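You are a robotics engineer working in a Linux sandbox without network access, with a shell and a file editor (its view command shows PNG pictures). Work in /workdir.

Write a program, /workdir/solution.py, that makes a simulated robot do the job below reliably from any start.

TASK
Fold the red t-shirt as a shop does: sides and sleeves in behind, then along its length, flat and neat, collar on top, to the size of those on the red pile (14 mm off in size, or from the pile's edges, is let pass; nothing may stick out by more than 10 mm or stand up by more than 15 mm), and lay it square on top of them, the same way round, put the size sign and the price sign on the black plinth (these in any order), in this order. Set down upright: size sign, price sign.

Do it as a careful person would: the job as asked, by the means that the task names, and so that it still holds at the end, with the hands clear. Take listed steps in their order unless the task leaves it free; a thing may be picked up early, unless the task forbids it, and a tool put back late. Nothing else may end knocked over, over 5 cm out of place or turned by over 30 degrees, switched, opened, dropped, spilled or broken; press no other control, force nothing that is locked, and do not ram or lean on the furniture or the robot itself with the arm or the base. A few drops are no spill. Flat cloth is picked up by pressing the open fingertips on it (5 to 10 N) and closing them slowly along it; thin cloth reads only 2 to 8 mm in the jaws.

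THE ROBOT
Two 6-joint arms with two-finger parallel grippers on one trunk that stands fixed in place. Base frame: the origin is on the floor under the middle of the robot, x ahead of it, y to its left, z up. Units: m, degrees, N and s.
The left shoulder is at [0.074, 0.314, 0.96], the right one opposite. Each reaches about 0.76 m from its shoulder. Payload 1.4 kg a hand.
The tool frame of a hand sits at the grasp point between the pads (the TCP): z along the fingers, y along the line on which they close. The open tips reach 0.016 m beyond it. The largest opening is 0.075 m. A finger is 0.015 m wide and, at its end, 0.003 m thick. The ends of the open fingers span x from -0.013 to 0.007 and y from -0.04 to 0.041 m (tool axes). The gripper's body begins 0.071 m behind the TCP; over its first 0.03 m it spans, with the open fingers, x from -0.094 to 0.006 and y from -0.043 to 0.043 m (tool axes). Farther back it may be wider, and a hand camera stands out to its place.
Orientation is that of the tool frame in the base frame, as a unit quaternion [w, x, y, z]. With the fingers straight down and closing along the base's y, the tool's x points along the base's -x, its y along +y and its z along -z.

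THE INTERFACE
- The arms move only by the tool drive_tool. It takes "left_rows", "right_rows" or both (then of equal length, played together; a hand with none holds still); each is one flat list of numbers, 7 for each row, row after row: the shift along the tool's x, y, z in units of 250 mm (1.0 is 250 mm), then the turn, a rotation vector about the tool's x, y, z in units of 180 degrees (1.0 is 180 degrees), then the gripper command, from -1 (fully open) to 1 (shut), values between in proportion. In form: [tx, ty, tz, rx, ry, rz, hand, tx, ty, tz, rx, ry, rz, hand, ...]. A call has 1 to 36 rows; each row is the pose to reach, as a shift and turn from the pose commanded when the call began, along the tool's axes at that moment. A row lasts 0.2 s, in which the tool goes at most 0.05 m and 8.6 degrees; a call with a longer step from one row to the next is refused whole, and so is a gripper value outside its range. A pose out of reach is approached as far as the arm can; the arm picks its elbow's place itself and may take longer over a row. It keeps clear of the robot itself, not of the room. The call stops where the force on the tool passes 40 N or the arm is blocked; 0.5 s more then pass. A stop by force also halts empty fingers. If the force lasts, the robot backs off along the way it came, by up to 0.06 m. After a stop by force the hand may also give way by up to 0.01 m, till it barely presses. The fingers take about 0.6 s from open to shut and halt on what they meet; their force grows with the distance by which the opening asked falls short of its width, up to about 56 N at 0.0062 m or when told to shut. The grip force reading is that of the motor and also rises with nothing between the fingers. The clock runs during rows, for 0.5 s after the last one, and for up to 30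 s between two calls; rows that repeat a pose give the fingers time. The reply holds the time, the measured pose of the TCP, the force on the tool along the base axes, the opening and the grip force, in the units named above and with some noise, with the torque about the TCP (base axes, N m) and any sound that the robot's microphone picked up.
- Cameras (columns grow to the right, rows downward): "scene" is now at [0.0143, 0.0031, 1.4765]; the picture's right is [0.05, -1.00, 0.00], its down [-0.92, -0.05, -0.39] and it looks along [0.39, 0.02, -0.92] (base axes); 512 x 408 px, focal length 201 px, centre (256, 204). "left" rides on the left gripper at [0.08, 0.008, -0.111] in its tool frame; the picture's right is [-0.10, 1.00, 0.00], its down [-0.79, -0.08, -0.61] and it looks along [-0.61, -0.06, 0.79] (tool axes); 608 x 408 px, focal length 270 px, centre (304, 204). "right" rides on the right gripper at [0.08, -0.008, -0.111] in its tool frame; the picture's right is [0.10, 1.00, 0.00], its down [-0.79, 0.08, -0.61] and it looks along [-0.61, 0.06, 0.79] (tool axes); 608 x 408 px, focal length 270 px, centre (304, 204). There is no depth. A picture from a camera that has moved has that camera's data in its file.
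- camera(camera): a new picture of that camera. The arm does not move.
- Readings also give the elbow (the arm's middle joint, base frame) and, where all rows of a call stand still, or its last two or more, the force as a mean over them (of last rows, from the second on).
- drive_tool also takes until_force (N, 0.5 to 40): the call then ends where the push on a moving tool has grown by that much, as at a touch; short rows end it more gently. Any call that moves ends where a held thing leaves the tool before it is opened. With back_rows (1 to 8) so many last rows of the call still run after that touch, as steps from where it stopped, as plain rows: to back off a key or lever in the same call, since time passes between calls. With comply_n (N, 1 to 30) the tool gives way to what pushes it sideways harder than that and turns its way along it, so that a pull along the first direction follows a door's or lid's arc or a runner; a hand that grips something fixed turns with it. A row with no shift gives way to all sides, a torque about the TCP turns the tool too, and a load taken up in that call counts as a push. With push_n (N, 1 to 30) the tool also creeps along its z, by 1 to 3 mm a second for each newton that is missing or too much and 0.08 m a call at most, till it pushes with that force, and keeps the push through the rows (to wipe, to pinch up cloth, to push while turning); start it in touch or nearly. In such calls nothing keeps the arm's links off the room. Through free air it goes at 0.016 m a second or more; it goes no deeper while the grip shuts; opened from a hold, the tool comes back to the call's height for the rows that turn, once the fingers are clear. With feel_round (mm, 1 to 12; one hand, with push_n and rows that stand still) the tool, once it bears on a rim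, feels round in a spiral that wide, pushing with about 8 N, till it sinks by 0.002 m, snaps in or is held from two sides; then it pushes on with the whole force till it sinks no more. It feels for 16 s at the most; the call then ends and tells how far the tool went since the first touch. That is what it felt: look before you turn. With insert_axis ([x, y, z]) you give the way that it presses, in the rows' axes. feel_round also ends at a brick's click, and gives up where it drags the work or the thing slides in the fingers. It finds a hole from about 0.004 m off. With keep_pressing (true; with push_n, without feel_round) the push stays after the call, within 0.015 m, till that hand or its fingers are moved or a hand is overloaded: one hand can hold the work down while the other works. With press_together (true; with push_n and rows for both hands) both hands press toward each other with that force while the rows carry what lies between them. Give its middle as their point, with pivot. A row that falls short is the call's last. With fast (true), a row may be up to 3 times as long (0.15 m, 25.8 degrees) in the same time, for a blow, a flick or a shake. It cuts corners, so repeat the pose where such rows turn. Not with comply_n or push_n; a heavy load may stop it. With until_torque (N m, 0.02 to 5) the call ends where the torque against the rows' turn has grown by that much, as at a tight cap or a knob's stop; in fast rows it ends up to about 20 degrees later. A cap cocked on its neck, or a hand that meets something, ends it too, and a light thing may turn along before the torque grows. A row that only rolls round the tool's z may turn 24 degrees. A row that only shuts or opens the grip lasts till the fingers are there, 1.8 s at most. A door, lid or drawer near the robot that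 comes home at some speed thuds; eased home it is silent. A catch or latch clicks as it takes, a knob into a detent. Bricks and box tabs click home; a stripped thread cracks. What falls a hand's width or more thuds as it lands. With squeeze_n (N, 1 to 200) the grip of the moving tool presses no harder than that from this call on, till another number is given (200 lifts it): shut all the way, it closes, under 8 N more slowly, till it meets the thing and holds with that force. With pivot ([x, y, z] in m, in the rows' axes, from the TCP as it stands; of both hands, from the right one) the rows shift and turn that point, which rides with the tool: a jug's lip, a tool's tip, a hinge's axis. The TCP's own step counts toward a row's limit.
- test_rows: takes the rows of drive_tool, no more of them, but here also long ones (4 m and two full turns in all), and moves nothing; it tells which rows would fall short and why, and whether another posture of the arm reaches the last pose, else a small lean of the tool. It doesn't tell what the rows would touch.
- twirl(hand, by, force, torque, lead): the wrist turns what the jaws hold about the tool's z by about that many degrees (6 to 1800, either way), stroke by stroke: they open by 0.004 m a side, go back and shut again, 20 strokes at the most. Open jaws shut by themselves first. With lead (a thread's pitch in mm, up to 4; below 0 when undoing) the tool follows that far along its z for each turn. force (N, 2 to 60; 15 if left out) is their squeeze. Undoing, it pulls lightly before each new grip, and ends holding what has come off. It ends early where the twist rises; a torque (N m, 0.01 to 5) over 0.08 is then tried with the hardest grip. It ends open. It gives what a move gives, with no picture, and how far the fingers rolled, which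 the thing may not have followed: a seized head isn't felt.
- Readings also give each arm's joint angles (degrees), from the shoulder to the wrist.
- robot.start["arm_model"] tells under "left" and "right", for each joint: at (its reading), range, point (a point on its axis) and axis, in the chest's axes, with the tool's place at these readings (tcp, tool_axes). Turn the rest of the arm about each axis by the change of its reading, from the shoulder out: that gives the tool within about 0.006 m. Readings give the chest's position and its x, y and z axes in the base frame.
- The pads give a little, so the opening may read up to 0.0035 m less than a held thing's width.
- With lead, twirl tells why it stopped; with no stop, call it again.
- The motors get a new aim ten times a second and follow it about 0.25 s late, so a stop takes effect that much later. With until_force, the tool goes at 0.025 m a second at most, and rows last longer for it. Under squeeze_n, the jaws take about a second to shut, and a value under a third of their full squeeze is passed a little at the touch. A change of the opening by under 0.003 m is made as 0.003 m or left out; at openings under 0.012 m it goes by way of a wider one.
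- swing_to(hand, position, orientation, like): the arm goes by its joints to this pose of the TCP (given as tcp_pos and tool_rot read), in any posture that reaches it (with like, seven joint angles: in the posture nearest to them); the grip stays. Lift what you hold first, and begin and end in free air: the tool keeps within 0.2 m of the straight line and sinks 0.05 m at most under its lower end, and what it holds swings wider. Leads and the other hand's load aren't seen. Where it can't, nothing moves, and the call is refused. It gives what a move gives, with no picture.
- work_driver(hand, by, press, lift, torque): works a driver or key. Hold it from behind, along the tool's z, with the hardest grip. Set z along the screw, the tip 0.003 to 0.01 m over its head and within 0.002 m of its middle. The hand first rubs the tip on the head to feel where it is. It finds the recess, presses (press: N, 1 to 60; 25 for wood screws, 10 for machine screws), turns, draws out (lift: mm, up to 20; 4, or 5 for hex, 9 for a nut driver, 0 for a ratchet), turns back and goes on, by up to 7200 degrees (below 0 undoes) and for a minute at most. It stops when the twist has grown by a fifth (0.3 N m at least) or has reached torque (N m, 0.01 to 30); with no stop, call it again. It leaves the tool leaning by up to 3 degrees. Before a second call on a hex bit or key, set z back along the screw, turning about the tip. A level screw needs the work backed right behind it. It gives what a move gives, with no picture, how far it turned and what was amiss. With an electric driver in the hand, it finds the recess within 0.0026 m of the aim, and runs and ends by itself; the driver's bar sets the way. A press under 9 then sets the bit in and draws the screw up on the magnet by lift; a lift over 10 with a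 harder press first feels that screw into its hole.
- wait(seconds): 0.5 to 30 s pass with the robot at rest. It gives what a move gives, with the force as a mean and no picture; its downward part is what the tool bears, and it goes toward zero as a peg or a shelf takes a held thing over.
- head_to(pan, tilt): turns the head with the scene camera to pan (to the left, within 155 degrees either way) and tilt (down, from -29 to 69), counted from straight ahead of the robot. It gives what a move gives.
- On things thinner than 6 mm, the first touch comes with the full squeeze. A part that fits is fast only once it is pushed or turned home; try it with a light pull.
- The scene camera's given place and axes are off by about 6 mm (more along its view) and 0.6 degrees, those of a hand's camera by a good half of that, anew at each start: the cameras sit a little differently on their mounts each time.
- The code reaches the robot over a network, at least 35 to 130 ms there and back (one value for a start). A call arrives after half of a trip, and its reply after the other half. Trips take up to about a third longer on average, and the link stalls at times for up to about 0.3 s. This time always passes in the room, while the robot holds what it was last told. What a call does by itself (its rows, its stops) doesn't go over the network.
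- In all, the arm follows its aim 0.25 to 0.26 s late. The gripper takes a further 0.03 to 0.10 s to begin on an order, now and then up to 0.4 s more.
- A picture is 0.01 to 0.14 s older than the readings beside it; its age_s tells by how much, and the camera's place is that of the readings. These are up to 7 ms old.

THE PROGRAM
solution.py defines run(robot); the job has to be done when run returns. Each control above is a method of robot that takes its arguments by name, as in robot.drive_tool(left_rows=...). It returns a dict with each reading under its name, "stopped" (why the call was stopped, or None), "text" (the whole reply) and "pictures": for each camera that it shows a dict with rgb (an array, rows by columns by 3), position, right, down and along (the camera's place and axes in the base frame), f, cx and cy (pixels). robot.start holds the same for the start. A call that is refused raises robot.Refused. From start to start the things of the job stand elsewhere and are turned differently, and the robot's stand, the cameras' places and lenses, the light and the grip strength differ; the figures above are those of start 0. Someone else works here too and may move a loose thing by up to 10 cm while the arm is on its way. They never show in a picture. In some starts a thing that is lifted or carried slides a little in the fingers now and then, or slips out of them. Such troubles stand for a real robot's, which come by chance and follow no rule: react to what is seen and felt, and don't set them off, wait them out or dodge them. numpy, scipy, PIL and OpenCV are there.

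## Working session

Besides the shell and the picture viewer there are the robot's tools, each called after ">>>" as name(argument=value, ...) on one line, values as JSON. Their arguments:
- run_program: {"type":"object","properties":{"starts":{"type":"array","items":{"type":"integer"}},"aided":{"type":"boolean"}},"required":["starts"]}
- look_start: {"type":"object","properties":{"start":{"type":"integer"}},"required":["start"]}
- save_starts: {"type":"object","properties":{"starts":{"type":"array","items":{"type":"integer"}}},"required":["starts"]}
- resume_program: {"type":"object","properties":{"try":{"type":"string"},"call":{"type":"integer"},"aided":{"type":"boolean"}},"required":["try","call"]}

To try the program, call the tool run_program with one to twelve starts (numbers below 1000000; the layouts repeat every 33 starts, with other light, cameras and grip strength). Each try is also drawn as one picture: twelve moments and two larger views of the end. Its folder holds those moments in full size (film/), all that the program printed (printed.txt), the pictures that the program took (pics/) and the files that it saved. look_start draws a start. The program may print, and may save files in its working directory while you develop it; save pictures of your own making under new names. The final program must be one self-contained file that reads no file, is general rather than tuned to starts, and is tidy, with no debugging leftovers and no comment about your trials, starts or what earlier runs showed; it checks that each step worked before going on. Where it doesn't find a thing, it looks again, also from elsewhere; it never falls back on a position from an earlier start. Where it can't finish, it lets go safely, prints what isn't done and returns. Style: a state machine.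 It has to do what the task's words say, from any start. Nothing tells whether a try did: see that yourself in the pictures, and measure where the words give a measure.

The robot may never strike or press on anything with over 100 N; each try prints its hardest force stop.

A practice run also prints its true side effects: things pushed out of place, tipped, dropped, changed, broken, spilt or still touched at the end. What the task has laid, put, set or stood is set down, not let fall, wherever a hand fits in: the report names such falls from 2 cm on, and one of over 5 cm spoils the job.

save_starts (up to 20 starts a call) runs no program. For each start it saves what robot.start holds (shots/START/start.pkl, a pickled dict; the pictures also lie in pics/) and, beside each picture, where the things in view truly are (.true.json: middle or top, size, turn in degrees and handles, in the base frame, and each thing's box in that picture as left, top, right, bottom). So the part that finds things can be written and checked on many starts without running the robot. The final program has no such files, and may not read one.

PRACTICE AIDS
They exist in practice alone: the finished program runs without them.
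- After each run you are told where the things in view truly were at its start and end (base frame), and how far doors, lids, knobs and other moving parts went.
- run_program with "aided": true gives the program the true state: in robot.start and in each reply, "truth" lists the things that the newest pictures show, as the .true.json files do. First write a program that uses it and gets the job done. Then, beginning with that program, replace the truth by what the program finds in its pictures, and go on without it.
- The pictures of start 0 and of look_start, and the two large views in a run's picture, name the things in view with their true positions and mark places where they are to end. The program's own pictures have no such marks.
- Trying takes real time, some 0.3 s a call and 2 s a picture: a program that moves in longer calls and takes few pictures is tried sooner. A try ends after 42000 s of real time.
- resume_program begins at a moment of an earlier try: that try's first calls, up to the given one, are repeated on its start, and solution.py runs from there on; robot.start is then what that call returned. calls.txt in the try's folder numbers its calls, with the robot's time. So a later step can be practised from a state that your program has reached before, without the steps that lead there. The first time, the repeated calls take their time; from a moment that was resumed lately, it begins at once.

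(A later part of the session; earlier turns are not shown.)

```bash
cd /workdir; cat src/e_cloth.py src/e_pile.py
```

```text
# ---------------------------------------------------------------- handling cloth

PINCH_OPENING, PINCH_FORCE = 0.03, 10
HOLDS_CLOTH = 0.001  # the jaws read more than this with cloth between them


def holding(arms, hands):
    return all(arms.width(hand) > HOLDS_CLOTH for hand in hands)


def pinch(arms, grips, opening=PINCH_OPENING):
    """Sets one fingertip on the cloth and one beside its edge, and draws the outer one to the inner one.

    Each hand's grip is a point on the edge, the direction into the cloth and the hand's attitude.
    """
    middles = {hand: edge + inward * (opening / 2 - 0.004) for hand, (edge, inward, _) in grips.items()}
    for hand, (_, _, rot) in grips.items():
        arms.travel(hand, middles[hand] + 0.05 * UP, rot, opening)
    for height, speed in ((0.008, 0.08), (-0.001, 0.03)):
        arms.follow({hand: [(middles[hand] + height * UP, rot)] for hand, (_, _, rot) in grips.items()}, speed=speed)
    arms.bear_down(list(grips), PINCH_FORCE)
    stages = [*np.arange(0.0055, 0.75 * opening, 0.0055) / opening, 1, 1]
    arms.play({hand: [(arms.aim[hand][0] + inward * opening / 2 * min(1.2 * shut + 0.1, 1), arms.aim[hand][1],
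                       opening * (1 - shut)) for shut in stages] for hand, (_, inward, _) in grips.items()})
    if not holding(arms, grips):
        raise Failed("the fingers did not catch the cloth")


def carry(arms, paths, speed):
    if not arms.follow(paths, speed=speed) or not holding(arms, paths):
        raise Failed("the cloth did not come along")


def smooth_out(arms, hands, direction, height, stroke):
    """Lets go and brushes on over the cloth, which lays the pinched edge flat."""
    arms.shift({hand: UP * (height - arms.height(hand)) for hand in hands}, opening=PINCH_OPENING)
    for _ in range(2):
        arms.shift({hand: UP * np.clip(height - arms.height(hand), -0.004, 0.004) + direction * stroke / 2
                    for hand in hands}, speed=0.06)
    arms.rise(hands, height + 0.07)


def press_and_drag(arms, holds, frames, opening=0.04, depth=0.003, above=0.025):
    """Presses the open fingertips on the cloth and slides it over the table through the frames.

    Each hand's hold is a place and a heading in those frames, and a lean to the side.
    """
    paths = {hand: [] for hand in holds}
    for frame, (hand, (u, v, heading, side)) in itertools.product(frames, holds.items()):
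        tip = frame.at(u, v, -depth)
        rot = lean_to_reach(hand, tip + 0.01 * UP, attitude(frame.yaw + heading, 0, side), slack=0.018)
        paths[hand].append((tip + UP * abs(rot[2, 1]) * opening / 2, rot))

    def over_start(hand, height):
        tip, rot = paths[hand][0]
        return tip + height * UP, lean_to_reach(hand, tip + height * UP, rot, slack=0.016)

    for hand in sorted(holds, key=lambda hand: paths[hand][0][0][0]):
        if np.linalg.norm(arms.tip(hand)[0] - paths[hand][0][0]) > 0.15:
            arms.travel(hand, *over_start(hand, above + 0.045), opening)
    for height, speed in ((above + 0.045, 0.1), (above, 0.08), (0, 0.04)):
        arms.follow({hand: [over_start(hand, height)] for hand in holds}, speed=speed)
    if not (arms.follow({hand: path[1:] for hand, path in paths.items()}, speed=0.07) and arms.catch_up(holds)):
        raise Failed("the hands were stopped while sliding the t-shirt")
    arms.rise(list(holds), above + 0.045)


# ---------------------------------------------------------------- the folds

CUFF_SLANT = bearing(CUFF_TOP - CUFF_LOW)
CORNER_FOLD = {"left": 0.08, "right": 0.069}  # how far from the shirt's middle the side folds are laid
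SLEEVE_FOLD = {"left": 0.075, "right": 0.07}
CUFF_SHARE, SLEEVE_SHIFT = 0.7, (0.006, 0.018)
LENGTH_FOLD = 0.162  # how far from the hem the cross fold is laid
STRIP_LENGTH = STRIP[:, 0].max()
HEM_REACH = 0.6  # the farthest x to which the hands can bring the shoulders
LAY_GRIP, LAY_OPENING = (0.027, 0.053), 0.062
LAY_TILT = {"left": 36, "right": 30}
LAY_SCOOP = 7.5  # the lean that puts the outer finger on the table while the inner one is on all the layers
HOLDS_PACKAGE = 0.0025

# The ways of the hands, ahead and up, that lift the package till it hangs and that lay it down again.
LIFT_PATH = ((-0.002, 0.02), (-0.007, 0.05), (-0.022, 0.082), (-0.04, 0.12), (-0.07, 0.155), (-0.11, 0.17))
LAY_PATH = ((-0.146, 0.167), (-0.137, 0.137), (-0.096, 0.106), (-0.05, 0.065), (-0.018, 0.034), (0, 0.018))
PATS = ((0.047, 0.05), (0.003, 0.058), (-0.048, 0.058), (-0.022, 0.05))


def flap_path(arms, hand, shirt, goal, top, headings, count):
    """The arc on which the hand turns a pinched flap over to the goal, given as for the shirt's left side."""
    sign = SIGN[hand]
    start = shirt.local(arms.tip(hand)[0]) * (1, sign)
    tilt, path = np.degrees(np.arccos(-arms.target(hand)[1][2, 2])), []
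    for share in np.linspace(0, 1, count + 1)[1:]:
        over = (1 - np.cos(np.pi * share)) / 2
        u, v = start + (goal - start) * (share, over)
        tip = shirt.at(u, sign * v, top * np.sin(np.pi * share) + 0.017 * share)
        yaw = shirt.yaw + sign * np.interp(over, (0, 1), headings)
        tilt = max(tilt, least_tilt(hand, tip, yaw, 0.016 + 0.004 * share))
        path.append((tip, attitude(yaw, tilt)))
    return path


def fold_corner(arms, hand, shirt):
    """Turns the corner of the hem over, which begins the side fold."""
    sign, fold, rot = SIGN[hand], CORNER_FOLD[hand], attitude(shirt.yaw)
    inward = -sign * rot[:, 1]
    pinch(arms, {hand: (shirt.at(0.022, sign * HEM_CORNER[1]), inward, rot)})
    u, v = shirt.local(arms.tip(hand)[0]) * (1, sign)
    carry(arms, {hand: flap_path(arms, hand, shirt, vec(u, 2 * fold - v), 0.6 * (v - fold), (0, 0), 8)}, 0.08)
    smooth_out(arms, (hand,), inward, 0.013, 0.03)


def find_sleeve(view, shirt, sign):
    """The frame in which the open shirt's outline fits one sleeve, which may have swung about its shoulder."""
    points = view.lift(view.cloth_edges(), CLOTH)
    u, v = (shirt.local(points) * (1, sign)).T
    points, shoulder = points[(u > 0.12) & (np.abs(v - 0.19) < 0.07)], SHOULDER * (1, sign)
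    fits = [fit_outline(points, shirt.moved(*shoulder, sign * swing).moved(*-shoulder), SHIRT,
                        lambda local: (sign * local[:, 1] > 0.148) & (local[:, 0] > 0.18), (0.01, 0.005, 0.002))
            for swing in (0, 10, 20)]
    sleeve, count = max(fits, key=lambda fit: fit[1])
    if count < 25:
        raise Failed("the sleeve does not lie open")
    return sleeve


def fold_sleeve(arms, hand, shirt, sleeve):
    """Turns the sleeve and the rest of its side over."""
    sign, fold = SIGN[hand], SLEEVE_FOLD[hand]
    cuff = sleeve.at(*(CUFF_LOW + CUFF_SHARE * (CUFF_TOP - CUFF_LOW)) * (1, sign))
    far = np.linalg.norm((cuff - arm_base(hand))[:2])
    yaw = sleeve.yaw + sign * (CUFF_SLANT - np.interp(far, (0.5, 0.56), (0, 20)))
    inward = -sign * attitude(yaw)[:, 1]
    tilt = max(least_tilt(hand, cuff + step, yaw) for step in (0.05 * UP, PINCH_OPENING * inward - 0.01 * UP))
    pinch(arms, {hand: (cuff, inward, attitude(yaw, tilt))})
    u, v = sleeve.local(arms.tip(hand)[0]) * (1, sign)
    headings = (sign * (yaw - shirt.yaw), -CUFF_SLANT)
    path = flap_path(arms, hand, shirt, vec(u, 2 * fold - v) + SLEEVE_SHIFT, 0.55 * (v - fold), headings, 12)
    carry(arms, {hand: path}, 0.1)
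    smooth_out(arms, (hand,), -sign * path[-1][1][:, 1], 0.013 if hand == "left" else 0.016, 0.05)


def check_side(view, shirt, sign, length):
    """Makes sure that a side of the shirt lies folded in over this length from the hem."""
    u, v = (shirt.local(view.lift(view.cloth_edges(), FOLD_EDGE)) * (1, sign)).T
    v = v[(u > 0.008) & (u < length) & (v > 0.03) & (v < 0.16)]
    if len(v) < 3 or np.percentile(v, 90) > 0.118:
        raise Failed("the side did not stay folded")


def quarter_turn(arms, strip, goal):
    """Turns the strip to the left: half way to the goal, or from there to the goal."""
    start, end = strip.moved(STRIP_LENGTH / 2, 0), goal.moved(STRIP_LENGTH / 2, 0)
    if end.yaw - start.yaw > 110:
        holds, end = {"left": (0.115, 0.02, -15, 0), "right": (-0.115, -0.045, -60, 0)}, start.towards(end, 0.5)
    else:
        holds = {"left": (0.115, -0.02, -122, -8), "right": (-0.11, -0.04, -165, 0)}
    press_and_drag(arms, holds, start.way_to(end))


def shoulder_corner(view, strip, sign):
    points = strip.local(view.lift(view.cloth_edges(), FOLD_EDGE)) * (1, sign)
    points = points[(np.abs(points - (0.32, 0.081)) < (0.06, 0.029)).all(1)]
    if len(points) < 5:
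        raise Failed("a shoulder of the t-shirt is hidden")
    outward = points.sum(1)
    return strip.at(*points[outward > outward.max() - 0.003].mean(0) * (1, sign))


def fold_across(arms, view, strip):
    """Takes the strip, whose collar points at the robot, by the shoulders and lays them on the hem.

    Gives the frame of the package that this makes.
    """
    tilt, grips, yaws = 32, {}, {}
    for hand in HANDS:
        corner, yaw = shoulder_corner(view, strip, -SIGN[hand]), strip.yaw + SIGN[hand] * 58
        roll = Posture(hand, corner, attitude(yaw, tilt)).joints[5]
        yaw += roll - np.clip(roll, -105, 105)
        rot, yaws[hand] = attitude(yaw, tilt), (yaw, strip.yaw + SIGN[hand] * 130)
        inward = SIGN[hand] * rot[:, 1]
        grips[hand] = (corner + 0.002 * inward - 0.006 * turn("z", yaw)[:, 0], inward, rot)
    pinch(arms, grips, 0.034)
    held = {hand: strip.local(arms.tip(hand)[0]) - (0, SIGN[hand] * 0.004) for hand in HANDS}
    pull = strip.origin[0] - HEM_REACH
    if pull > 0.005:
        carry(arms, {hand: [(strip.at(u + pull * share, v, z), grips[hand][2]) for share, z in ((0.2, 0.012), (1, 0.025))]
                     for hand, (u, v) in held.items()}, 0.08)
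        strip = strip.moved(pull, 0)
    paths = {hand: [] for hand in HANDS}
    for over, (hand, (u, v)) in itertools.product((1 - np.cos(np.linspace(0, np.pi, 17)[1:])) / 2, held.items()):
        height = np.interp(over, (0, 0.03, 0.12, 0.85, 1), (0.02, 0.045, 0.075, 0.075, 0.03))
        tip = strip.at(u + 2 * (LENGTH_FOLD - u) * over, v, height)
        rot = attitude(np.interp(over, (0, 1), yaws[hand]), tilt)
        paths[hand].append((tip, lean_to_reach(hand, tip, rot, slack=0.016)))
    carry(arms, paths, 0.12)
    smooth_out(arms, HANDS, -strip.axes[:, 0], 0.027, 0.035)
    return strip.moved(LENGTH_FOLD - LENGTH / 2, 0, -180)


def shift_package(arms, hand, package, goal):
    """Slides the package over the table, with the hand leaning ahead only, so that both fingers bear."""
    frames = package.way_to(goal)
    for tilt, heading in itertools.product(range(0, 46, 3), sorted(range(-90, 91, 10), key=abs)):
        if all(reachable(hand, frame.at(-0.008, 0, 0.01), attitude(frame.yaw + heading, tilt), 0.02) for frame in frames):
            break
    else:
        raise Failed(f"the {hand} hand can't reach the folded t-shirt")
    path = [(frame.at(-0.008, 0, -0.001), attitude(frame.yaw + heading, tilt)) for frame in frames]
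    tip, rot = path[0]
    arms.travel(hand, tip + 0.08 * UP, lean_to_reach(hand, tip + 0.08 * UP, rot, slack=0.016), FULL_OPEN)
    for height, speed in ((0.035, 0.08), (0, 0.04)):
        arms.move(hand, tip + height * UP, rot, speed=speed)
    if not (arms.follow({hand: path[1:]}, speed=0.07) and arms.catch_up([hand])):
        raise Failed("the hand was stopped while sliding the t-shirt")
    arms.rise([hand], 0.08)


def lay_pose(hand, frame, u, v, z, scoop=0.0):
    """A hand's pose at its side of a folded shirt, closing along the shirt's length."""
    tip = frame.at(u, SIGN[hand] * v, z)
    rot = frame.axes @ turn("y", scoop) @ attitude(-90 * SIGN[hand], LAY_TILT[hand])
    return tip, lean_to_reach(hand, tip, rot, most=65, slack=0.016)


def hem_left_behind(arms, hand, package):
    view = arms.look(hand)
    places = np.array([[package.at(u, SIGN[hand] * v) for u in (0.025, 0.035, 0.045)] for v in (0.02, 0.035, 0.05)])
    return view.sample(view.red_mask().astype(np.float32), places).mean() > 0.3


def lift_package(arms, package):
    """Takes the package by shoulders and hem and lifts it till it hangs. Gives the u at which each hand holds it."""
    u, v = LAY_GRIP
    pinch(arms, {hand: (package.at(u + LAY_OPENING - 0.004, SIGN[hand] * v), -package.axes[:, 0],
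                        lay_pose(hand, package, u + 0.02, v, 0.05, LAY_SCOOP)[1]) for hand in HANDS}, LAY_OPENING)
    held = {hand: package.local(arms.tip(hand)[0])[0] for hand in HANDS}
    paths = {hand: [lay_pose(hand, package, held[hand] + ahead, v + 0.002, z, LAY_SCOOP * (z < 0.1))
                    for ahead, z in LIFT_PATH] for hand in HANDS}
    arms.follow({hand: path[:3] for hand, path in paths.items()}, speed=0.1)
    if any(arms.width(hand) < HOLDS_PACKAGE or hem_left_behind(arms, hand, package) for hand in HANDS):
        arms.follow({hand: path[1::-1] for hand, path in paths.items()}, speed=0.1)
        smooth_out(arms, HANDS, package.axes[:, 0], 0.02, 0.04)
        raise Failed("the fingers did not catch all the layers")
    carry(arms, {hand: path[3:] for hand, path in paths.items()}, 0.1)
    return held


def lay_on_pile(arms, held, pile):
    """Hangs the package over the pile's near edge, lays it down from there and brushes the shoulders out."""
    v = LAY_GRIP[1] + 0.002
    paths = {hand: [lay_pose(hand, pile, u + 0.004 + ahead, v, PILE_TOP + z) for ahead, z in LAY_PATH]
             for hand, u in held.items()}
    carry(arms, {hand: path[:1] for hand, path in paths.items()}, 0.1)
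    carry(arms, {hand: path[1:] for hand, path in paths.items()}, 0.08)
    arms.grip(HANDS, PINCH_OPENING, 2)
    ends = {hand: lay_pose(hand, pile, u + 0.057, v, PILE_TOP + 0.024) for hand, u in held.items()}
    arms.follow({hand: [(tip + UP * abs(rot[2, 1]) * PINCH_OPENING / 2, rot)] for hand, (tip, rot) in ends.items()},
                speed=0.05)
    arms.rise(HANDS, PILE_TOP + 0.06)


def pat_down(arms, pile):
    """Presses the bulges out of the collar and the folds of the shirt on the pile."""
    arms.grip(HANDS, 0.046)
    for u, v in PATS:
        arms.follow({hand: [lay_pose(hand, pile, u, v, PILE_TOP + z) for z in (0.05, 0.004, 0.004, 0.05)]
                     for hand in HANDS}, speed=0.07)
    arms.rise(HANDS, PILE_TOP + 0.1)



# ---------------------------------------------------------------- sliding the pile

PILE_GYRATION = 0.072  # turning the pile by a radian is as hard as sliding it this far
MOST_SLANT, MOST_OFFSET = 20, 0.04  # of an easy push, against the normal and the middle of the side that it bears on
STROKE, PUSH_LEAD = 0.16, 0.003  # the longest push between two looks, and how far the fingers bear ahead of their tips

# Stances of the pushing hand, the best first: its heading against the push and its tilt.
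LOADED_STANCES = ((180, -24), (180, -18), (0, 47), (180, -13), (180, -7), (180, 0), (180, 6), (180, 12))
BARE_STANCES = ((180, -7), (180, -13), (180, 0), (180, -20), (0, 47), (180, 6), (180, 12))


class Push:
    """A push on the left or the right side of the lowest shirt, which takes the pile on an arc from start to end."""

    def __init__(self, start, end):
        self.start, self.end = start, end
        self.turn = end.yaw - start.yaw
        ahead, aside = 2 * start.towards(end, 0.5).local(end.origin) + 1e-9
        self.ahead, self.length, self.side = ahead, np.hypot(ahead, aside), -np.sign(aside)
        self.offset = (PILE_GYRATION**2 * np.radians(self.turn) + self.side * WIDTH / 2 * ahead) / aside
        strain = max(abs(np.degrees(np.arctan(ahead / aside))) / MOST_SLANT, abs(self.offset) / MOST_OFFSET)
        self.cost = 0.02 + self.length * (1 + 0.3 * strain**2 + 10 * max(strain - 1, 0))

    def frame(self, share):
        scale = share * np.sinc(share * self.turn / 360) / np.sinc(self.turn / 360)
        chord = turn("z", (share - 1) * self.turn / 2) @ (self.end.origin - self.start.origin)
        return Frame(self.start.origin + scale * chord, self.start.yaw + share * self.turn)

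    def frames(self):
        return [self.frame(share) for share in np.linspace(0, 1, int(self.length / 0.02) + 2)]

    def aimed(self):
        """The push to aim at: the fingers slip along the side, and their lean drives the pile ahead."""
        drift = 0.06 * self.length + 0.0003 * self.side * self.turn
        return Push(self.start, self.end.moved(0.3 * self.ahead - drift, 0))

    def stroke(self, stances, blocks):
        """A hand, its opening and its poses, with both fingertips low on the side; None if no hand reaches."""
        offset, frames = np.clip(self.offset, -0.06, 0.052), self.frames()
        places = [(frames[0], 0.03, 0.06), (frames[0], 0.03, 0)] + [(frame, PUSH_LEAD, 0) for frame in frames]
        places += [(frames[-1], 0.03, 0), (frames[-1], 0.03, 0.06)]
        choices = itertools.product(range(-52, 53, 4), stances, HANDS[::-1])
        for lean, stance, hand in sorted(choices, key=lambda choice: abs(choice[0]) + 8 * stances.index(choice[1])):
            slope, poses = np.sin(np.radians(abs(lean))), []
            opening = min(FULL_OPEN, 0.01 / max(slope, 0.01), 2 * (0.065 - abs(offset + 0.005)))
            near, far = np.interp(offset + vec(-1, 1) * opening / 2, *PILE[:5].T)
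            taper = bearing((opening, far - near))
            leaning = turn("z", (taper - 90) * self.side) @ turn("x", lean) @ attitude(*stance)
            for frame, back, height in places:
                pose = (frame.at(offset, self.side * ((near + far) / 2 + back), 0.005 + slope * opening / 2 + height),
                        frame.axes @ leaning)
                if not (reachable(hand, *pose, 0.016) and keeps_clear(*pose, opening, blocks)):
                    break
                poses.append(pose)
            else:
                return hand, opening, poses
        return None


def plan_push(pile, goal, stances, blocks):
    """The next push and its stroke: straight to the goal, or the first of two that keep best clear of the blocks."""
    def clearance(frame):
        return min(gap(frame.world(PILE), block.outline) for block in blocks)

    plans = [[Push(pile, goal)]]
    for length, side, slant, offset in itertools.product((0.03, 0.05, 0.08, 0.12, 0.16, 0.22), (-1, 1),
                                                         np.radians(np.linspace(-1, 1, 5) * MOST_SLANT),
                                                         np.linspace(-0.06, 0.06, 13)):
        ahead, aside = length * np.sin(slant), -side * length * np.cos(slant)
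        half = np.degrees(offset * aside - side * WIDTH / 2 * ahead) / PILE_GYRATION**2 / 2
        if abs(half) < 20:
            via = pile.moved(0, 0, half).moved(ahead, aside, half)
            plans.append([Push(pile, via), Push(via, goal)])
    least, lowest, best = min(clearance(pile), clearance(goal), 0.015), np.inf, None
    for cost, plan in sorted(((sum(push.cost for push in plan), plan) for plan in plans), key=lambda pair: pair[0]):
        if cost > lowest:
            break
        cost += 20 * max(least - min(clearance(frame) for push in plan for frame in push.frames()), 0)
        push = Push(pile, plan[0].frame(1 / np.ceil(plan[0].length / STROKE)))
        stroke = cost < lowest and push.aimed().stroke(stances, blocks)
        if stroke:
            lowest, best = cost, (push, stroke)
    if not best:
        raise Failed("no hand can reach the side of the pile")
    return best


def push_pile(arms, hand, opening, poses):
    """Feels for the table beside the pile, as fingertips that graze it would jam, and pushes just above it."""
    over, beside, *path, back, away = poses
    arms.travel(hand, *over, opening)
    for height, speed in ((0.003, 0.08), (-0.008, 0.03)):
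        arms.move(hand, beside[0] + height * UP, speed=speed)
    lift = (arms.tip(hand)[0] - beside[0] + 0.0065) * UP
    if not arms.follow({hand: [(tip + lift, rot) for tip, rot in [beside] * 3 + path + path[-1:] * 2]}, speed=0.07):
        raise Failed("the hand was stopped while sliding the pile")
    arms.follow({hand: [back, away]}, speed=0.1)
    arms.park(hand)
```

```bash
cd /workdir; cat src/b_view.py src/b_view2.py src/c_cal.py
```

```text
# ---------------------------------------------------------------- pictures

class View:
    """A picture and the pose of its camera."""

    def __init__(self, picture):
        self.rgb = np.ascontiguousarray(picture["rgb"])
        self.origin = np.array(picture["position"], float)
        axes = np.column_stack([picture["right"], picture["down"], picture["along"]])
        self.axes = Rotation.from_matrix(axes).as_matrix()
        self.focal = picture["f"]
        self.centre = vec(picture["cx"], picture["cy"]) - 0.5

    def corrected(self, mount, error=np.zeros(6), about=np.zeros(3)):
        """The view with its carrier moved by `error` about a point, and the camera moved by `mount` on it."""
        view = copy.copy(self)
        twist = exp_turn(error[3:])
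        axes = twist @ self.axes
        view.origin = about + error[:3] + twist @ (self.origin - about) + axes @ mount[:3]
        view.axes = axes @ exp_turn(mount[3:])
        return view

    def without(self, frame, polygon, top):
        """The view with a thing on the table blacked out."""
        view = copy.copy(self)
        view.rgb = self.rgb.copy()
        for height in np.linspace(0, top, 5):
            outline = np.round(self.project(np.array([frame.at(*p, height) for p in polygon]))).astype(np.int32)
            cv2.fillPoly(view.rgb, [outline], 0)
            cv2.polylines(view.rgb, [outline], True, 0, 3)
        return view

    def project(self, points):
        local = (points - self.origin) @ self.axes
        return self.centre + self.focal * local[..., :2] / np.maximum(local[..., 2:], 1e-6)

    def rays(self, pixels):
        plane = (np.asarray(pixels, float) - self.centre) / self.focal
        return np.concatenate([plane, np.ones_like(plane[..., :1])], -1) @ self.axes.T

    def lift(self, pixels, height):
        """The points at `height` over the table that the pixels show."""
        rays = self.rays(pixels)
        return self.origin + rays * (TABLE + height - self.origin[2]) / np.minimum(rays[..., 2:], -1e-3)

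    def pixels(self):
        return np.moveaxis(np.indices(self.rgb.shape[:2])[::-1], 0, -1)

    def ground(self, height):
        return self.lift(self.pixels(), height)

    def sample(self, image, points):
        pixels = self.project(points).astype(np.float32)
        return cv2.remap(image, pixels[..., 0], pixels[..., 1], cv2.INTER_LINEAR)

    def redness(self):
        rgb = self.rgb.astype(np.float32)
        return (rgb[..., 0] - rgb[..., 1]) / (rgb[..., 0] + rgb[..., 1] + 10)

    def red_mask(self):
        """Red cloth; the yellow sign is told from it by its lack of blue."""
        rgb = cv2.GaussianBlur(self.rgb, (0, 0), 0.7).astype(np.float32)
        red, green, blue = np.moveaxis(rgb, -1, 0)
        return ((red - green) / (red + green + 10) > 0.25) & (green - blue < red - green)

    def cloth_edges(self):
        """The border between red cloth and the bare table, to a fraction of a pixel."""
        redness, mask = self.redness(), self.red_mask()
        contours = cv2.findContours(mask.astype(np.uint8), cv2.RETR_EXTERNAL, cv2.CHAIN_APPROX_NONE)[0]
        pixels = np.vstack([np.zeros((0, 2), int)] + [c[:, 0] for c in contours if len(c) > 60])
        smooth = cv2.GaussianBlur(redness, (0, 0), 1.2)
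        inward = np.column_stack([cv2.Sobel(smooth, cv2.CV_32F, *d)[pixels[:, 1], pixels[:, 0]]
                                  for d in ((1, 0), (0, 1))])
        inward /= np.linalg.norm(inward, axis=1, keepdims=True) + 1e-9
        line = (pixels[:, None] + np.arange(-5, 5.1, 0.25)[:, None] * inward[:, None]).T[::-1]
        profile = ndimage.map_coordinates(redness, line, order=1, cval=np.nan)
        bright = ndimage.map_coordinates(self.rgb[..., 0].astype(np.float32), line, order=1)
        low, high = profile[:6].mean(0), profile[-6:].mean(0)
        shift = 5.125 - 0.25 * np.clip((profile - low) / (high - low + 1e-6), 0, 1).sum(0)
        good = (high - low > 0.2) & (np.abs(shift) < 2.5) & (bright[:6].mean(0) > 0.8 * bright[-6:].mean(0))
        return (pixels + shift[:, None] * inward)[good]


def table_grid(step, height, xs=(0.1, 0.9), ys=(-0.8, 0.8)):
    x, y = np.meshgrid(np.arange(*xs, step), np.arange(*ys, step), indexing="ij")
    return np.stack([x, y, np.full_like(x, TABLE + height)], -1)


# Outlines of the t-shirt. They begin at the hem, whose middle is the origin; u runs to the collar.
COLLAR = [(344.4, 54.5), (354.5, 45.7), (345.8, 29.5), (342, 16), (341, 1)]
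OPEN_SIDE = [(0, 134.6), (205.6, 133.8), (191, 170), (265, 214), (275, 200), (296.3, 162), (318.3, 114.5)] + COLLAR
FOLDED_SIDE = [(0, 70), (100, 74), (270, 75), (334, 74)] + COLLAR
SHIRT, HALF_FOLDED, STRIP = mirrored(OPEN_SIDE), mirrored(FOLDED_SIDE, OPEN_SIDE), mirrored(FOLDED_SIDE)
HEM_CORNER, _, CUFF_LOW, CUFF_TOP, _, _, SHOULDER = SHIRT[:7]
CLOTH, FOLD_EDGE = 0.002, 0.005  # how high the outermost line of a flat edge and of a fold lies


def off_cuffs(local):
    return (np.abs(local[:, 1]) < 0.165) | (local[:, 0] > 0.264)


def off_lower_sides(local):
    return (local[:, 0] > 0.15) | (np.abs(local[:, 1]) < 0.04)


def fit_outline(points, frame, polygon, keep=None, scales=(0.01, 0.005, 0.002, 0.002)):
    """Moves `frame` till its polygon lies on the points; also gives how many of them lie on it."""
    for scale in np.repeat(scales, 3):
        local = frame.local(points)
        offset, normal, distance = polygon_offsets(local, polygon)
        weight = (distance < 5 * scale) / (1 + (offset / scale) ** 2) * (keep(local) if keep else 1)
        rows = np.column_stack([normal, normal[:, 1] * local[:, 0] - normal[:, 0] * local[:, 1]])
        step = np.linalg.solve(rows.T @ (rows * weight[:, None]) + np.diag([0.1, 0.1, 0.001]),
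                               rows.T @ (weight * offset))
        frame = frame.moved(step[0], step[1], np.degrees(step[2]))
    return frame, int((distance < 0.004).sum())


def match_outline(view, mask, polygon, height, yaws):
    """Where on the table the polygon covers the mask best, and how well."""
    step = 0.005
    middle = (polygon.min(0) + polygon.max(0)) / 2
    half = int(np.linalg.norm(polygon - middle, axis=1).max() / step) + 6
    grid = table_grid(step, height, xs=(0.0, 1.0))
    seen = view.sample(mask.astype(np.float32), grid)
    best = (0.0, None)
    for yaw in yaws:
        shape = np.zeros((2 * half + 1,) * 2, np.uint8)
        corners = Frame((0, 0), yaw).world(polygon - middle) / step + half
        cv2.fillPoly(shape, [np.round(corners[:, ::-1]).astype(np.int32)], 1)
        kernel = 2.0 * shape - cv2.dilate(shape, np.ones((7, 7)))
        score = cv2.filter2D(seen, -1, kernel.astype(np.float32) / shape.sum(), borderType=cv2.BORDER_CONSTANT)
        if score.max() > best[0]:
            best = (score.max(), Frame(grid[np.unravel_index(score.argmax(), score.shape)], yaw).moved(*-middle))
    return best


def find_open_shirt(view):
    """The frame of the open shirt: origin in the middle of the hem, heading to the collar."""
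    score, frame = match_outline(view, view.red_mask(), SHIRT, CLOTH, range(-45, 46, 3))
    if score < 0.75:
        raise Failed("no open red t-shirt in view")
    return fit_outline(view.lift(view.cloth_edges(), CLOTH), frame, SHIRT, off_cuffs)[0]


# Outlines, around their middles, of the pile and of the t-shirt when it is folded into a package.
WIDTH, LENGTH = 0.163, 0.178
PILE = mirrored([(-90, 55), (-81, 68), (-35, 76), (35, 77), (57, 74), (68, 57), (78, 41), (70, 22)])
PACKAGE = mirrored([(-89, 75), (-40, 80), (20, 78), (70, 70), (78, 44)])
PILE_TOP, PACKAGE_TOP, STACK_TOP = 0.04, 0.024, 0.06


def red_blobs(view):
    """Masks of the red things on the table that are about as large as a folded shirt."""
    labels, count = ndimage.label(ndimage.binary_fill_holes(view.red_mask()))
    seen = view.sample(labels.astype(np.float32), table_grid(0.005, 0.02))
    return [labels == k for k in range(1, count + 1) if 0.5 < (seen == k).sum() * 0.005**2 / (WIDTH * LENGTH) < 1.7]


def block_edges(view, frame, polygon, top):
    """The border of a rounded block; on the sides that face the camera it is the foot, on the others the top."""
    pixels = view.cloth_edges()
    local = frame.local(view.lift(pixels, top / 2))
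    _, normals, distance = polygon_offsets(local, polygon)
    facing = ((frame.local(view.origin) - local) * normals).sum(1) > 0
    return view.lift(pixels, np.where(facing, 0.008, top - 0.008)[:, None])[distance < 0.03]


def find_block(view, polygon, top, near=None):
    """The frame of a folded shirt or a pile, the one nearest to `near`. The print shows that the collar is ahead."""
    found, yaws = [], (near.yaw if near else 0) + np.arange(-42, 43, 3)
    for blob in red_blobs(view):
        printed = view.lift(view.pixels()[blob & ~view.red_mask()], top)
        score, frame = match_outline(view, blob, polygon * 1.05, top / 2, yaws)
        if score > 0.6 and len(printed) > 20 and frame.local(printed.mean(0))[0] < 0:
            found.append((score, frame))
    if not found:
        raise Failed("no folded red t-shirt in view")
    frame = max(found, key=lambda match: match[0] if near is None else -match[1].distance(near))[1]
    for _ in range(2):
        frame = fit_outline(block_edges(view, frame, polygon, top), frame, polygon, scales=(0.008, 0.004))[0]
    return frame


SIGN_SIZE = vec(0.052, 0.026, 0.042)
SIGN_NAMES = ("size sign", "price sign")  # the white one and the yellow one
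CORNERS = np.array([(-1, 1), (1, 1), (1, -1), (-1, -1)])
SIGN_FOOT = CORNERS * SIGN_SIZE[:2] / 2
PLINTH, PLINTH_TOP = CORNERS * (0.035, 0.092), 0.015
MID_TABLE = CORNERS * (0.22, 0.5) + (0.55, 0)


def tints(view, table):
    """How blue, how warm and how light each pixel is, next to the wood of the table."""
    rgb = cv2.GaussianBlur(view.rgb.astype(np.float32), (0, 0), 0.6) + 4
    wood = (inside(view.ground(0), table) > 0) & ~view.red_mask()
    if wood.sum() < 2000:
        raise Failed("the table is not in view")
    wood &= rgb[..., 1] > 0.6 * np.percentile(rgb[wood, 1], 90)
    return [tint / np.median(tint[wood]) for tint in (rgb[..., 2] / rgb[..., 1], rgb[..., 0] / rgb[..., 1], rgb[..., 1])]


def find_table(view):
    """The outline of the table top, a little inside its edges."""
    blue, warm, light = tints(view, MID_TABLE)
    wood = (np.abs(blue - 1) < 0.07) & (np.abs(warm - 1) < 0.05) & (light > 0.5)
    labels, count = ndimage.label(ndimage.binary_opening(wood, np.ones((5, 5))))
    if not count:
        raise Failed("the table is not in view")
    top = ndimage.binary_erosion(labels == np.bincount(labels[labels > 0]).argmax())
    return hull(cv2.boxPoints(cv2.minAreaRect(view.ground(0)[top, :2].astype(np.float32))).astype(float))


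def find_plinth(view, table):
    dark = (tints(view, table)[2] < 0.45) & ~view.red_mask() & (inside(view.ground(0), table) > 0)
    score, frame = match_outline(view, dark, PLINTH, PLINTH_TOP / 2, range(-30, 31, 3))
    if score < 0.6:
        raise Failed("the black plinth is not in view")
    return frame


def sign_block(frame, base=0.0):
    return Block(frame, SIGN_FOOT, base + SIGN_SIZE[2], base)


def fit_sign(view, table, plinth, name, size):
    """The misfit and the place of the box of this size, on the table or on the plinth, that looks most like the sign."""
    blue, _, light = tints(view, table)
    white = name == SIGN_NAMES[0]
    if white:
        cloth = ndimage.binary_dilation(ndimage.binary_fill_holes(view.red_mask()))
        wood = ((np.abs(blue - 1) < 0.08) & (light > 0.5) & ~cloth) + np.float32(1e-6)
        gloss = cv2.blur(blue * wood, (81, 81)) / cv2.blur(wood, (81, 81))
        strength = np.clip((blue - gloss - 0.02) / 0.14, 0, 1) * np.clip((light - 0.45) / 0.2, 0, 1) * ~cloth
    else:
        strength = np.clip((0.9 - blue) / 0.3, 0, 1) * np.clip((light - 0.3) / 0.2, 0, 1)
    strength *= inside(view.ground(0), table) > 0
    labels, _ = ndimage.label(ndimage.binary_opening(strength > 0.6, np.ones((3, 3))))
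    places = view.ground(0.6 * size[2])

    def drawn(pose, base, pixels, seen):
        """The sign as it would look; the sides of the white one take on more or less of the tint of the wood."""
        frame = Frame(pose[:2], pose[2] * 1000)
        faces = [view.project(np.array([frame.at(*corner, base + z) for corner in CORNERS * size[:2] / 2]))
                 for z in (0, size[2])]
        blur = 2 * (pixels[0, 1, 0] - pixels[0, 0, 0])
        whole, lid = (np.clip(0.5 + inside(pixels, hull(p)) / blur, 0, 1) for p in (np.vstack(faces), faces[1]))
        sides = whole - lid
        return lid + sides * (np.clip((sides * (seen - lid)).sum() / ((sides**2).sum() + 1), 0, 1) if white else 1)

    best = (0.25, None)
    for label, box in enumerate(ndimage.find_objects(labels), 1):
        blob = places[labels == label, :2]
        if not 0.025 < np.ptp(blob, axis=0).max() < 0.15:
            continue
        base = PLINTH_TOP * (inside(plinth.local(blob.mean(0)), PLINTH) > 0)
        margin = (box[0].stop - box[0].start + box[1].stop - box[1].start) // 5 + 2
        step = margin // 8 + 1
        window = tuple(slice(max(s.start - margin, 0), s.stop + margin, step) for s in box)
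        pixels, seen = view.pixels()[window], cv2.blur(strength, (2 * step - 1,) * 2)[window]
        for yaw in (0, 0.06, 0.12):
            fit = optimize.least_squares(lambda pose: (drawn(pose, base, pixels, seen) - seen).ravel(),
                                         np.r_[blob.mean(0), yaw], x_scale=0.01, max_nfev=40)
            shape = drawn(fit.x, base, pixels, seen)
            misfit = 2 * fit.cost / (shape**2).sum().clip(1)
            if misfit < best[0] and shape[1:-1, 1:-1].sum() > 0.97 * shape.sum():
                best = (misfit, sign_block(Frame(fit.x[:2], wrap(fit.x[2] * 1000, 180)), base))
    return best


def find_sign(view, table, plinth, name):
    """A sign; its frame is in its middle and heads along it."""
    sign = fit_sign(view, table, plinth, name, SIGN_SIZE)[1]
    if sign is None:
        raise Failed(f"the {name} is not in view, or not upright")
    return sign


def stands_upright(view, table, plinth, name):
    """Whether a close view shows the sign on its foot rather than on its end or its face."""
    upright, *tipped = (fit_sign(view, table, plinth, name, SIGN_SIZE[order])[0]
                        for order in ([0, 1, 2], [2, 1, 0], [0, 2, 1]))
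    return upright < 1.6 * min(tipped)

# ---------------------------------------------------------------- calibration

ARM_MEAN = np.r_[0, -0.02, 0.005, 0, 0, 0, 0.014, 0.004, 0.008, 0.003, 0, 0, 0]
ARM_SPREAD = np.r_[0.012, 0.012, 0.012, 0.04, 0.04, 0.06, 0.006, 0.005, 0.005, 0.003, 0.003, 0.003, 0.006]
MOUNT_SPREAD = np.r_[0.004, 0.004, 0.006, 0.006, 0.006, 0.006]
FINGER_ENDS = np.array([(0.006, -0.039, 0.0155), (0.006, 0.039, 0.0155)])


def mount_model(view, about):
    """How a camera's shift and turn on its mount move the view, as a shift of `about` and a turn."""
    return np.block([[view.axes, np.cross(view.axes.T, about - view.origin).T], [np.zeros((3, 3)), view.axes]])


def survey_poses(hand, shirt, count):
    """Poses from which the hand's camera sees the shirt, chosen to show the arm's errors best."""
    rng = np.random.default_rng(0)
    candidates = []
    for _ in range(1500):
        rot = attitude(rng.uniform(-130, 130), rng.uniform(-15, 45), rng.uniform(-30, 30))
        aim = shirt.at(rng.uniform(0.08, 0.22), rng.uniform(-0.06, 0.06))
        pos = aim - rot @ (vec(-0.35, 0, 0.94) * rng.uniform(0.2, 0.34) + HAND_CAMERA)
        posture = Posture(hand, pos, rot)
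        if posture.reachable(0.02) and pos[2] > TABLE + 0.12 and min(pos[0], posture.cuff[0]) > 0.24:
            candidates.append((posture, posture.error_model() / vec(2, 2, 2, 8, 8, 8)[:, None] * 1000))
    if len(candidates) < count:
        raise Failed(f"the {hand} hand can't get a view of the t-shirt")
    known, chosen = np.diag(ARM_SPREAD**-2), []
    for _ in range(count):
        gains = [np.linalg.slogdet(known + model.T @ model)[1] for _, model in candidates]
        posture, model = candidates.pop(int(np.argmax(gains)))
        known += model.T @ model
        chosen.append(posture)
    return sorted(chosen, key=lambda posture: posture.joints[5] * -SIGN[hand])


def find_finger_ends(views, expected):
    """The pixels of the open fingers' ends: the top of what stays dark in all the views."""
    still = np.percentile([view.rgb.max(-1) for view in views], 85, axis=0)
    found = []
    for column, row in np.round(expected).astype(int):
        patch = still[row - 30:row + 40, column - 25:column + 26]
        labels, _ = ndimage.label(patch < (patch.min() + np.median(patch[:10])) / 2)
        rows, columns = np.nonzero(labels == np.bincount(labels[labels > 0]).argmax())
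        found.append((column - 25 + columns[rows <= rows.min() + 1].mean(), row - 30 + rows.min() - 0.5))
    return np.array(found)


class Calibration:
    """Where hands and cameras truly are, given the readings."""

    def __init__(self):
        self.arm = {hand: ARM_MEAN.copy() for hand in HANDS}
        self.mount = {camera: np.zeros(6) for camera in HANDS + ("scene",)}

    def error(self, hand, pos, rot):
        return Posture(hand, pos, rot).error_model() @ self.arm[hand]

    def to_true(self, hand, pos, rot):
        error = self.error(hand, pos, rot)
        return pos + error[:3], exp_turn(error[3:]) @ rot

    def to_read(self, hand, pos, rot):
        read = pos, rot
        for _ in range(3):
            error = self.error(hand, *read)
            read = pos - error[:3], exp_turn(-error[3:]) @ rot
        return read

    def view(self, camera, view, pose):
        if camera == "scene":
            return view.corrected(self.mount[camera])
        return view.corrected(self.mount[camera], self.error(camera, *pose), pose[0])

    def fit(self, shots, shirt):
        """Adjusts all errors till every shot (camera, view, pose) shows the open shirt in one place.

        Gives the shirt's frame and the share of each shot's edge points that fit.
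        """
        blocks = [self.arm["left"], self.mount["left"], self.arm["right"], self.mount["right"], self.mount["scene"]]
        columns = {"left": np.arange(19), "right": np.arange(19, 38), "scene": np.arange(38, 44)}
        mean = np.r_[ARM_MEAN, np.zeros(6), ARM_MEAN, np.zeros(12)]
        spread = np.r_[ARM_SPREAD, MOUNT_SPREAD, ARM_SPREAD, MOUNT_SPREAD, 0.015, 0.015, 0.02, 0.012, 0.012, 0.012]
        edges = [view.cloth_edges() for _, view, _ in shots]
        edges = [e[::len(e) // 250 + 1] for e in edges]
        fingers = {}
        for hand in HANDS:
            own = [shot for shot in shots if shot[0] == hand]
            _, view, (pos, rot) = own[0]
            ends = pos + FINGER_ENDS @ rot.T
            fingers[hand] = view, ends, find_finger_ends([shot[1] for shot in own], view.project(ends))

        for scale in (20, 15, 10, 6, 4, 2, 1.5, 1, 0.7, 0.7, 0.7, 0.7):
            normal = np.diag(np.r_[spread**-2, 1, 1, 1])
            pull = np.r_[(mean - np.concatenate(blocks)) / spread**2, 0, 0, 0]
            shares = []
            for (camera, raw, pose), pixels in zip(shots, edges):
                view = self.view(camera, raw, pose)
                points = view.lift(pixels, CLOTH)
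                local = shirt.local(points)
                offset, outward, distance = polygon_offsets(local, SHIRT)
                rays = points - view.origin
                slope = outward @ shirt.axes[:, :2].T
                slope[:, 2] = -(slope * rays).sum(1) / rays[:, 2]
                about = view.origin if pose is None else pose[0]
                model = mount_model(view, about)
                if pose is not None:
                    model = np.hstack([Posture(camera, *pose).error_model(), model])
                rows = np.zeros((len(points), 47))
                rows[:, columns[camera]] = np.hstack([slope, np.cross(points - about, slope)]) @ model
                rows[:, 44:] = np.column_stack([-outward, outward[:, 0] * local[:, 1] - outward[:, 1] * local[:, 0]])
                per_metre = view.focal / (rays @ view.axes[:, 2]) / np.linalg.norm(slope, axis=1)
                near = (distance < 0.04) & off_cuffs(local)
                weight = 0.1 * near * per_metre**2 / (1 + (offset * per_metre / scale) ** 2)
                normal += rows.T @ (rows * weight[:, None])
                pull -= rows.T @ (weight * offset)
                shares.append((distance < 0.004).sum() / max(near.sum(), 30))
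            for hand, (raw, ends, pixels) in fingers.items():
                miss = (raw.corrected(self.mount[hand]).project(ends) - pixels).ravel()
                rows = np.zeros((4, 47))
                for k, nudge in enumerate(np.eye(6) * 1e-4):
                    nudged = (raw.corrected(self.mount[hand] + nudge).project(ends) - pixels).ravel()
                    rows[:, columns[hand][13 + k]] = (nudged - miss) / 1e-4
                weight = 1 / (1 + (np.abs(miss).max() / (3 * scale + 3)) ** 2)
                normal += weight * rows.T @ rows
                pull -= weight * rows.T @ miss
            step = np.linalg.solve(normal, pull)
            for block, change in zip(blocks, np.split(step, (13, 19, 32, 38, 44))):
                block += change
            shirt = shirt.moved(step[44], step[45], np.degrees(step[46]))
        return shirt, np.array(shares)
```

```bash
cd /workdir; cat dev/dbg.py | head -120; cat dev/e26.py; cat dev/h48.py; ls runs | tail -14
```

```text
# ======== development aids
import time, json, os, glob, traceback
np.set_printoptions(precision=4,suppress=True,linewidth=170)
T0=time.time()
LOG=open('log.txt','w',buffering=1)
def log(*a): LOG.write(' '.join(str(x) for x in a)+'\n')
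_print=print
def print(*a): _print(*a); log('PRINT',*a)
_play=Arms.play
NC=[0]; TEXT=[]; LT=[0]; TRUTH={}
class Spy:
    def __init__(s,r): s.r=r
    def __getattr__(s,k):
        f=getattr(s.r,k)
        if k in('start','Refused'): return f
        def g(**kw):
            NC[0]+=1; r=f(**kw); LT[0]=r.get('t',LT[0])
            for t in r.get('truth') or []:
                n=t['name']+('' if 'folded' not in t['name'] else 'T' if t['centre'][2]>0.76 else 'B'); TRUTH[n]=t
            if k=='drive_tool': TEXT.append(r['text'])
            return r
        return g
_init=Arms.__init__
def init(self,robot): _init(self,Spy(robot))
Arms.__init__=init
def play(self,rows,**o):
    TEXT.clear(); ok=_play(self,rows,**o); l=self.reading
    extra=[x[:250] for x in '\n'.join(TEXT).split('\n') if x and not x.startswith(('left_','right_','chest','head','t:','left joints','right joints'))]
    for hand,rr in rows.items():
        want=rr[-1][0]; tip,R=self.tip(hand)
        log(f"  #{NC[0]} t={l['t']} {hand[0]} n={len(rr)} tip={((tip-UP*TABLE)*1000).round(1)} d={((self.read_pose(hand)[0]-want)*1000).round(0)} z={R[:,2].round(2)} F={l[hand+'_force']} w={l[hand+'_gripper_width']*1000:.1f} gf={l[hand+'_finger_force']} wall={time.time()-T0:.0f}",o or '',extra or '','' if ok else 'NOTOK')
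    return ok
Arms.play=play
NS=[0]; STATE=['']
def snap(arms,cam,name):
    v=arms.calibration.view(*arms.shot(cam)); keep(v,cam,name); return v
def keep(v,cam,name):
    NS[0]+=1; f='v%02d_%s_%s'%(NS[0],name,cam[0]); cv2.imwrite(f+'.png',v.rgb[:,:,::-1])
    json.dump(dict(position=v.origin.tolist(),right=v.axes[:,0].tolist(),down=v.axes[:,1].tolist(),along=v.axes[:,2].tolist(),f=v.focal,cx=v.centre[0]+.5,cy=v.centre[1]+.5),open(f+'.json','w'))
    log('  pic',f)
Arms.look=lambda self,cam: snap(self,cam,STATE[0])
def fr(F): return '(%.4f %.4f %.1f)'%(F.origin[0],F.origin[1],F.yaw)
def number(): return int(os.getcwd().split('start')[-1])
def counter():
    try: k=int(open('/workdir/dev/counter').read())
    except Exception: k=0
    open('/workdir/dev/counter','w').write(str(k+1)); return k
def profile(view,shirt,name):
    l=shirt.local(view.lift(view.cloth_edges(),0.005)); out=[]
    for s in (1,-1):
        row=[]
        for u in (0.02,0.07,0.12,0.17,0.22,0.27,0.31):
            m=(np.abs(l[:,0]-u)<0.012)&(l[:,1]*s>0.04)&(l[:,1]*s<0.16)
            row.append(np.median(l[m,1]*s)*1000 if m.sum()>2 else np.nan)
        out.append(row)
    out=np.array(out); f=lambda r:' '.join('%4.0f'%x for x in r)
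    log('  PROF %-14s'%name,'L',f(out[0]),'| R',f(out[1]),'| W',f(out.sum(0)))
def overhead(arms,hand,point,dist=0.33):
    best=None
    for yaw in range(-120,121,15):
      for tilt in range(-10,46,5):
        rot=attitude(yaw,tilt); ray=rot@unit(vec(-0.42,0,0.9)); cam=point-ray*dist; pos=cam-rot@HAND_CAMERA
        P=Posture(hand,pos,rot)
        if P.reachable(0.022) and np.all(np.abs(P.joints)<(135,107,163,79,70,108)) and (best is None or ray[2]<best[0]): best=(ray[2],pos+rot@TIP,rot)
    arms.travel(hand,best[1],best[2],FULL_OPEN)
def measure(arms,F,name,hand='right',z=0.0,side=True,dist=0.33):
    overhead(arms,hand,F.at(0,0,z),dist)
    v=snap(arms,hand,name+'top'); l=F.local(v.lift(v.cloth_edges(),z+0.01)); l=l[np.abs(l).max(1)<0.125]
    if len(l)>5: log('MEAS',name,fr(F),'u',np.percentile(l[:,0]*1000,(0.3,99.7)).round(),'v',np.percentile(l[:,1]*1000,(0.3,99.7)).round(),'size',np.diff(np.percentile(l*1000,(0.3,99.7),axis=0),axis=0).round())
    if side:
        a=bearing(F.origin-arm_base(hand)); t=F.at(0,0,z+0.08)-turn("z",a)[:,0]*0.15; arms.travel(hand,t,lean_to_reach(hand,t,attitude(a,45)),FULL_OPEN); snap(arms,hand,name+'side')
    arms.park(hand)
def truths(tag):
    for n,t in TRUTH.items():
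        if n=='red t-shirt': log('  TRUE',tag,'shirt',t['centre'],'top',t['top_z'],'own',t['own_corners'][:2],'neck',t['neck'])
        elif 'folded' in n and tag in('line_up','fetch_pile','stack','return_pile','place_signs','end'): log('  TRUE',tag,n[-1],t['centre'],t['yaw'],t['tilt'])
        elif 'sign' in n and tag in('clear_room','place_signs','end'): log('  TRUE',tag,n,t['centre'],t['yaw'],t['tilt'])
def enc(x):
    if isinstance(x,Frame): return dict(F=[*x.origin[:2],x.yaw])
    if isinstance(x,np.ndarray): return dict(A=x.tolist())
    if isinstance(x,dict): return dict(D={k:enc(v) for k,v in x.items()})
    if isinstance(x,(list,tuple)): return [enc(v) for v in x]
    return x.item() if isinstance(x,np.generic) else x
def dec(x):
    if isinstance(x,list): return [dec(v) for v in x]
    if isinstance(x,dict): return Frame(x['F'][:2],x['F'][2]) if 'F' in x else np.array(x['A']) if 'A' in x else {k:dec(v) for k,v in x['D'].items()}
    return x
SAVED=[]; BEFORE={}; STOP=[None]; FIRST=[None]
class Stop(Exception): pass
def traced(name,f):
    def g(self):
        if FIRST[0]: first=FIRST.pop(); FIRST.append(None); return getattr(self,first)
        STATE[0]=name; a=self.arms
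        SAVED.append(dict(t=LT[0],call=NC[0],state=name,job={k:enc(v) for k,v in self.__dict__.items() if k not in('robot','arms','visits')},cal=enc(a.calibration.__dict__),aim=enc(a.aim),opening=a.opening)); json.dump(SAVED,open('states.json','w'))
        log('STATE',name,'call',NC[0],'t',LT[0],'shirt',self.shirt and fr(self.shirt),'pile',self.pile and fr(self.pile))
        if name in BEFORE: BEFORE[name](self)
        if STOP[0]==name: raise Stop()
        try: return f(self)
        except Failed: log(traceback.format_exc(limit=-3)); raise
        finally: truths(name)
    g.__name__=name; return g
_src=open('/workdir/src/g_job.py').read()
import re as _re
for _n in _re.findall(r'def (\w+)\(self\):',_src[_src.index('--- states'):]):
    if not _n.startswith('find_'): setattr(Job,_n,traced(_n,getattr(Job,_n)))
_fs=Job.find_shirt
def _find_shirt(self,*a,**k):
    v=_fs(self,*a,**k); log('  found',fr(self.shirt)); profile(v,self.shirt,STATE[0]); return v
Job.find_shirt=_find_shirt
_fp=Job.find_package
def _find_package(self):
    want=self.shirt; v=_fp(self); l=self.shirt.local(block_edges(v,self.shirt,PACKAGE,0.024)); log('  package',fr(self.shirt),'want',fr(want),'size',(np.ptp(l,axis=0)*1000).round()); return v
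Job.find_package=_find_package
_fsl=find_sleeve
def find_sleeve(view,shirt,sign):
    f=_fsl(view,shirt,sign); log('  sleeve swing %.1f'%(sign*(f.yaw-shirt.yaw))); return f
_ls=Job.locate_sign
def _locate(self,view,name):
    b=_ls(self,view,name); t=TRUTH.get(name); log('  sign',name,fr(b.frame),b.base,t and (((b.frame.origin-t['centre'])[:2]*1000).round(),round(wrap(b.frame.yaw-t['yaw'],180)))); return b
def setup(job):
    def laid(j):
        if not getattr(j,'judged',0): j.judged=1; measure(j.arms,j.pile,'laid',z=0.045,side=False); truths('end')
    def fin(j):
        if j.judged==1: j.judged=2; measure(j.arms,j.pile,'final',z=0.045); truths('end')
    BEFORE['return_pile']=laid; BEFORE['place_signs']=fin
    BEFORE['stack']=lambda j: measure(j.arms,j.shirt,'pk',hand='left',side=False)
import glob,re,sys
for d in sorted(glob.glob('runs/'+sys.argv[1]+'_start*/')):
    try: L=open(d+'log.txt').read()
    except: continue
    for m in re.finditer(r'MOVE (\w+) heading (\d+) tilt (\d+) .*\n((?:  #.*\n)+)',L):
        rows=m[4].split('\n'); g=[i for i,r in enumerate(rows) if "'squeeze_n': 30" in r]; e=[i for i,r in enumerate(rows) if "'squeeze_n': 200" in r]
        if not g or not e: continue
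        rows=rows[g[0]:e[0]]; k=max(range(len(rows)),key=lambda i:int(re.search(r'n=(\d+)',rows[i])[1]) if i else 0)
        P=lambda r:(float(re.search(r'tip=\[(.*?)\]',r)[1].split()[2]),[float(x) for x in re.search(r'd=\[(.*?)\]',r)[1].split()],float(re.search(r'F=\[(.*?)\]',r)[1].split(',')[2]))
        o=[P(r) for r in rows[k:]]
        if max(x[1][2] for x in o)>=9 or max(x[2] for x in o)>18: print(d[5:-1],m[1],m[2],m[3],o)
056_start2199
056_start2200
056_start2202
056_start2203
056_start2206
057_start2206
058_start2120
058_start2125
058_start2202
058_start2206
059_start2086
059_start2098
059_start2125
059_start2206
```

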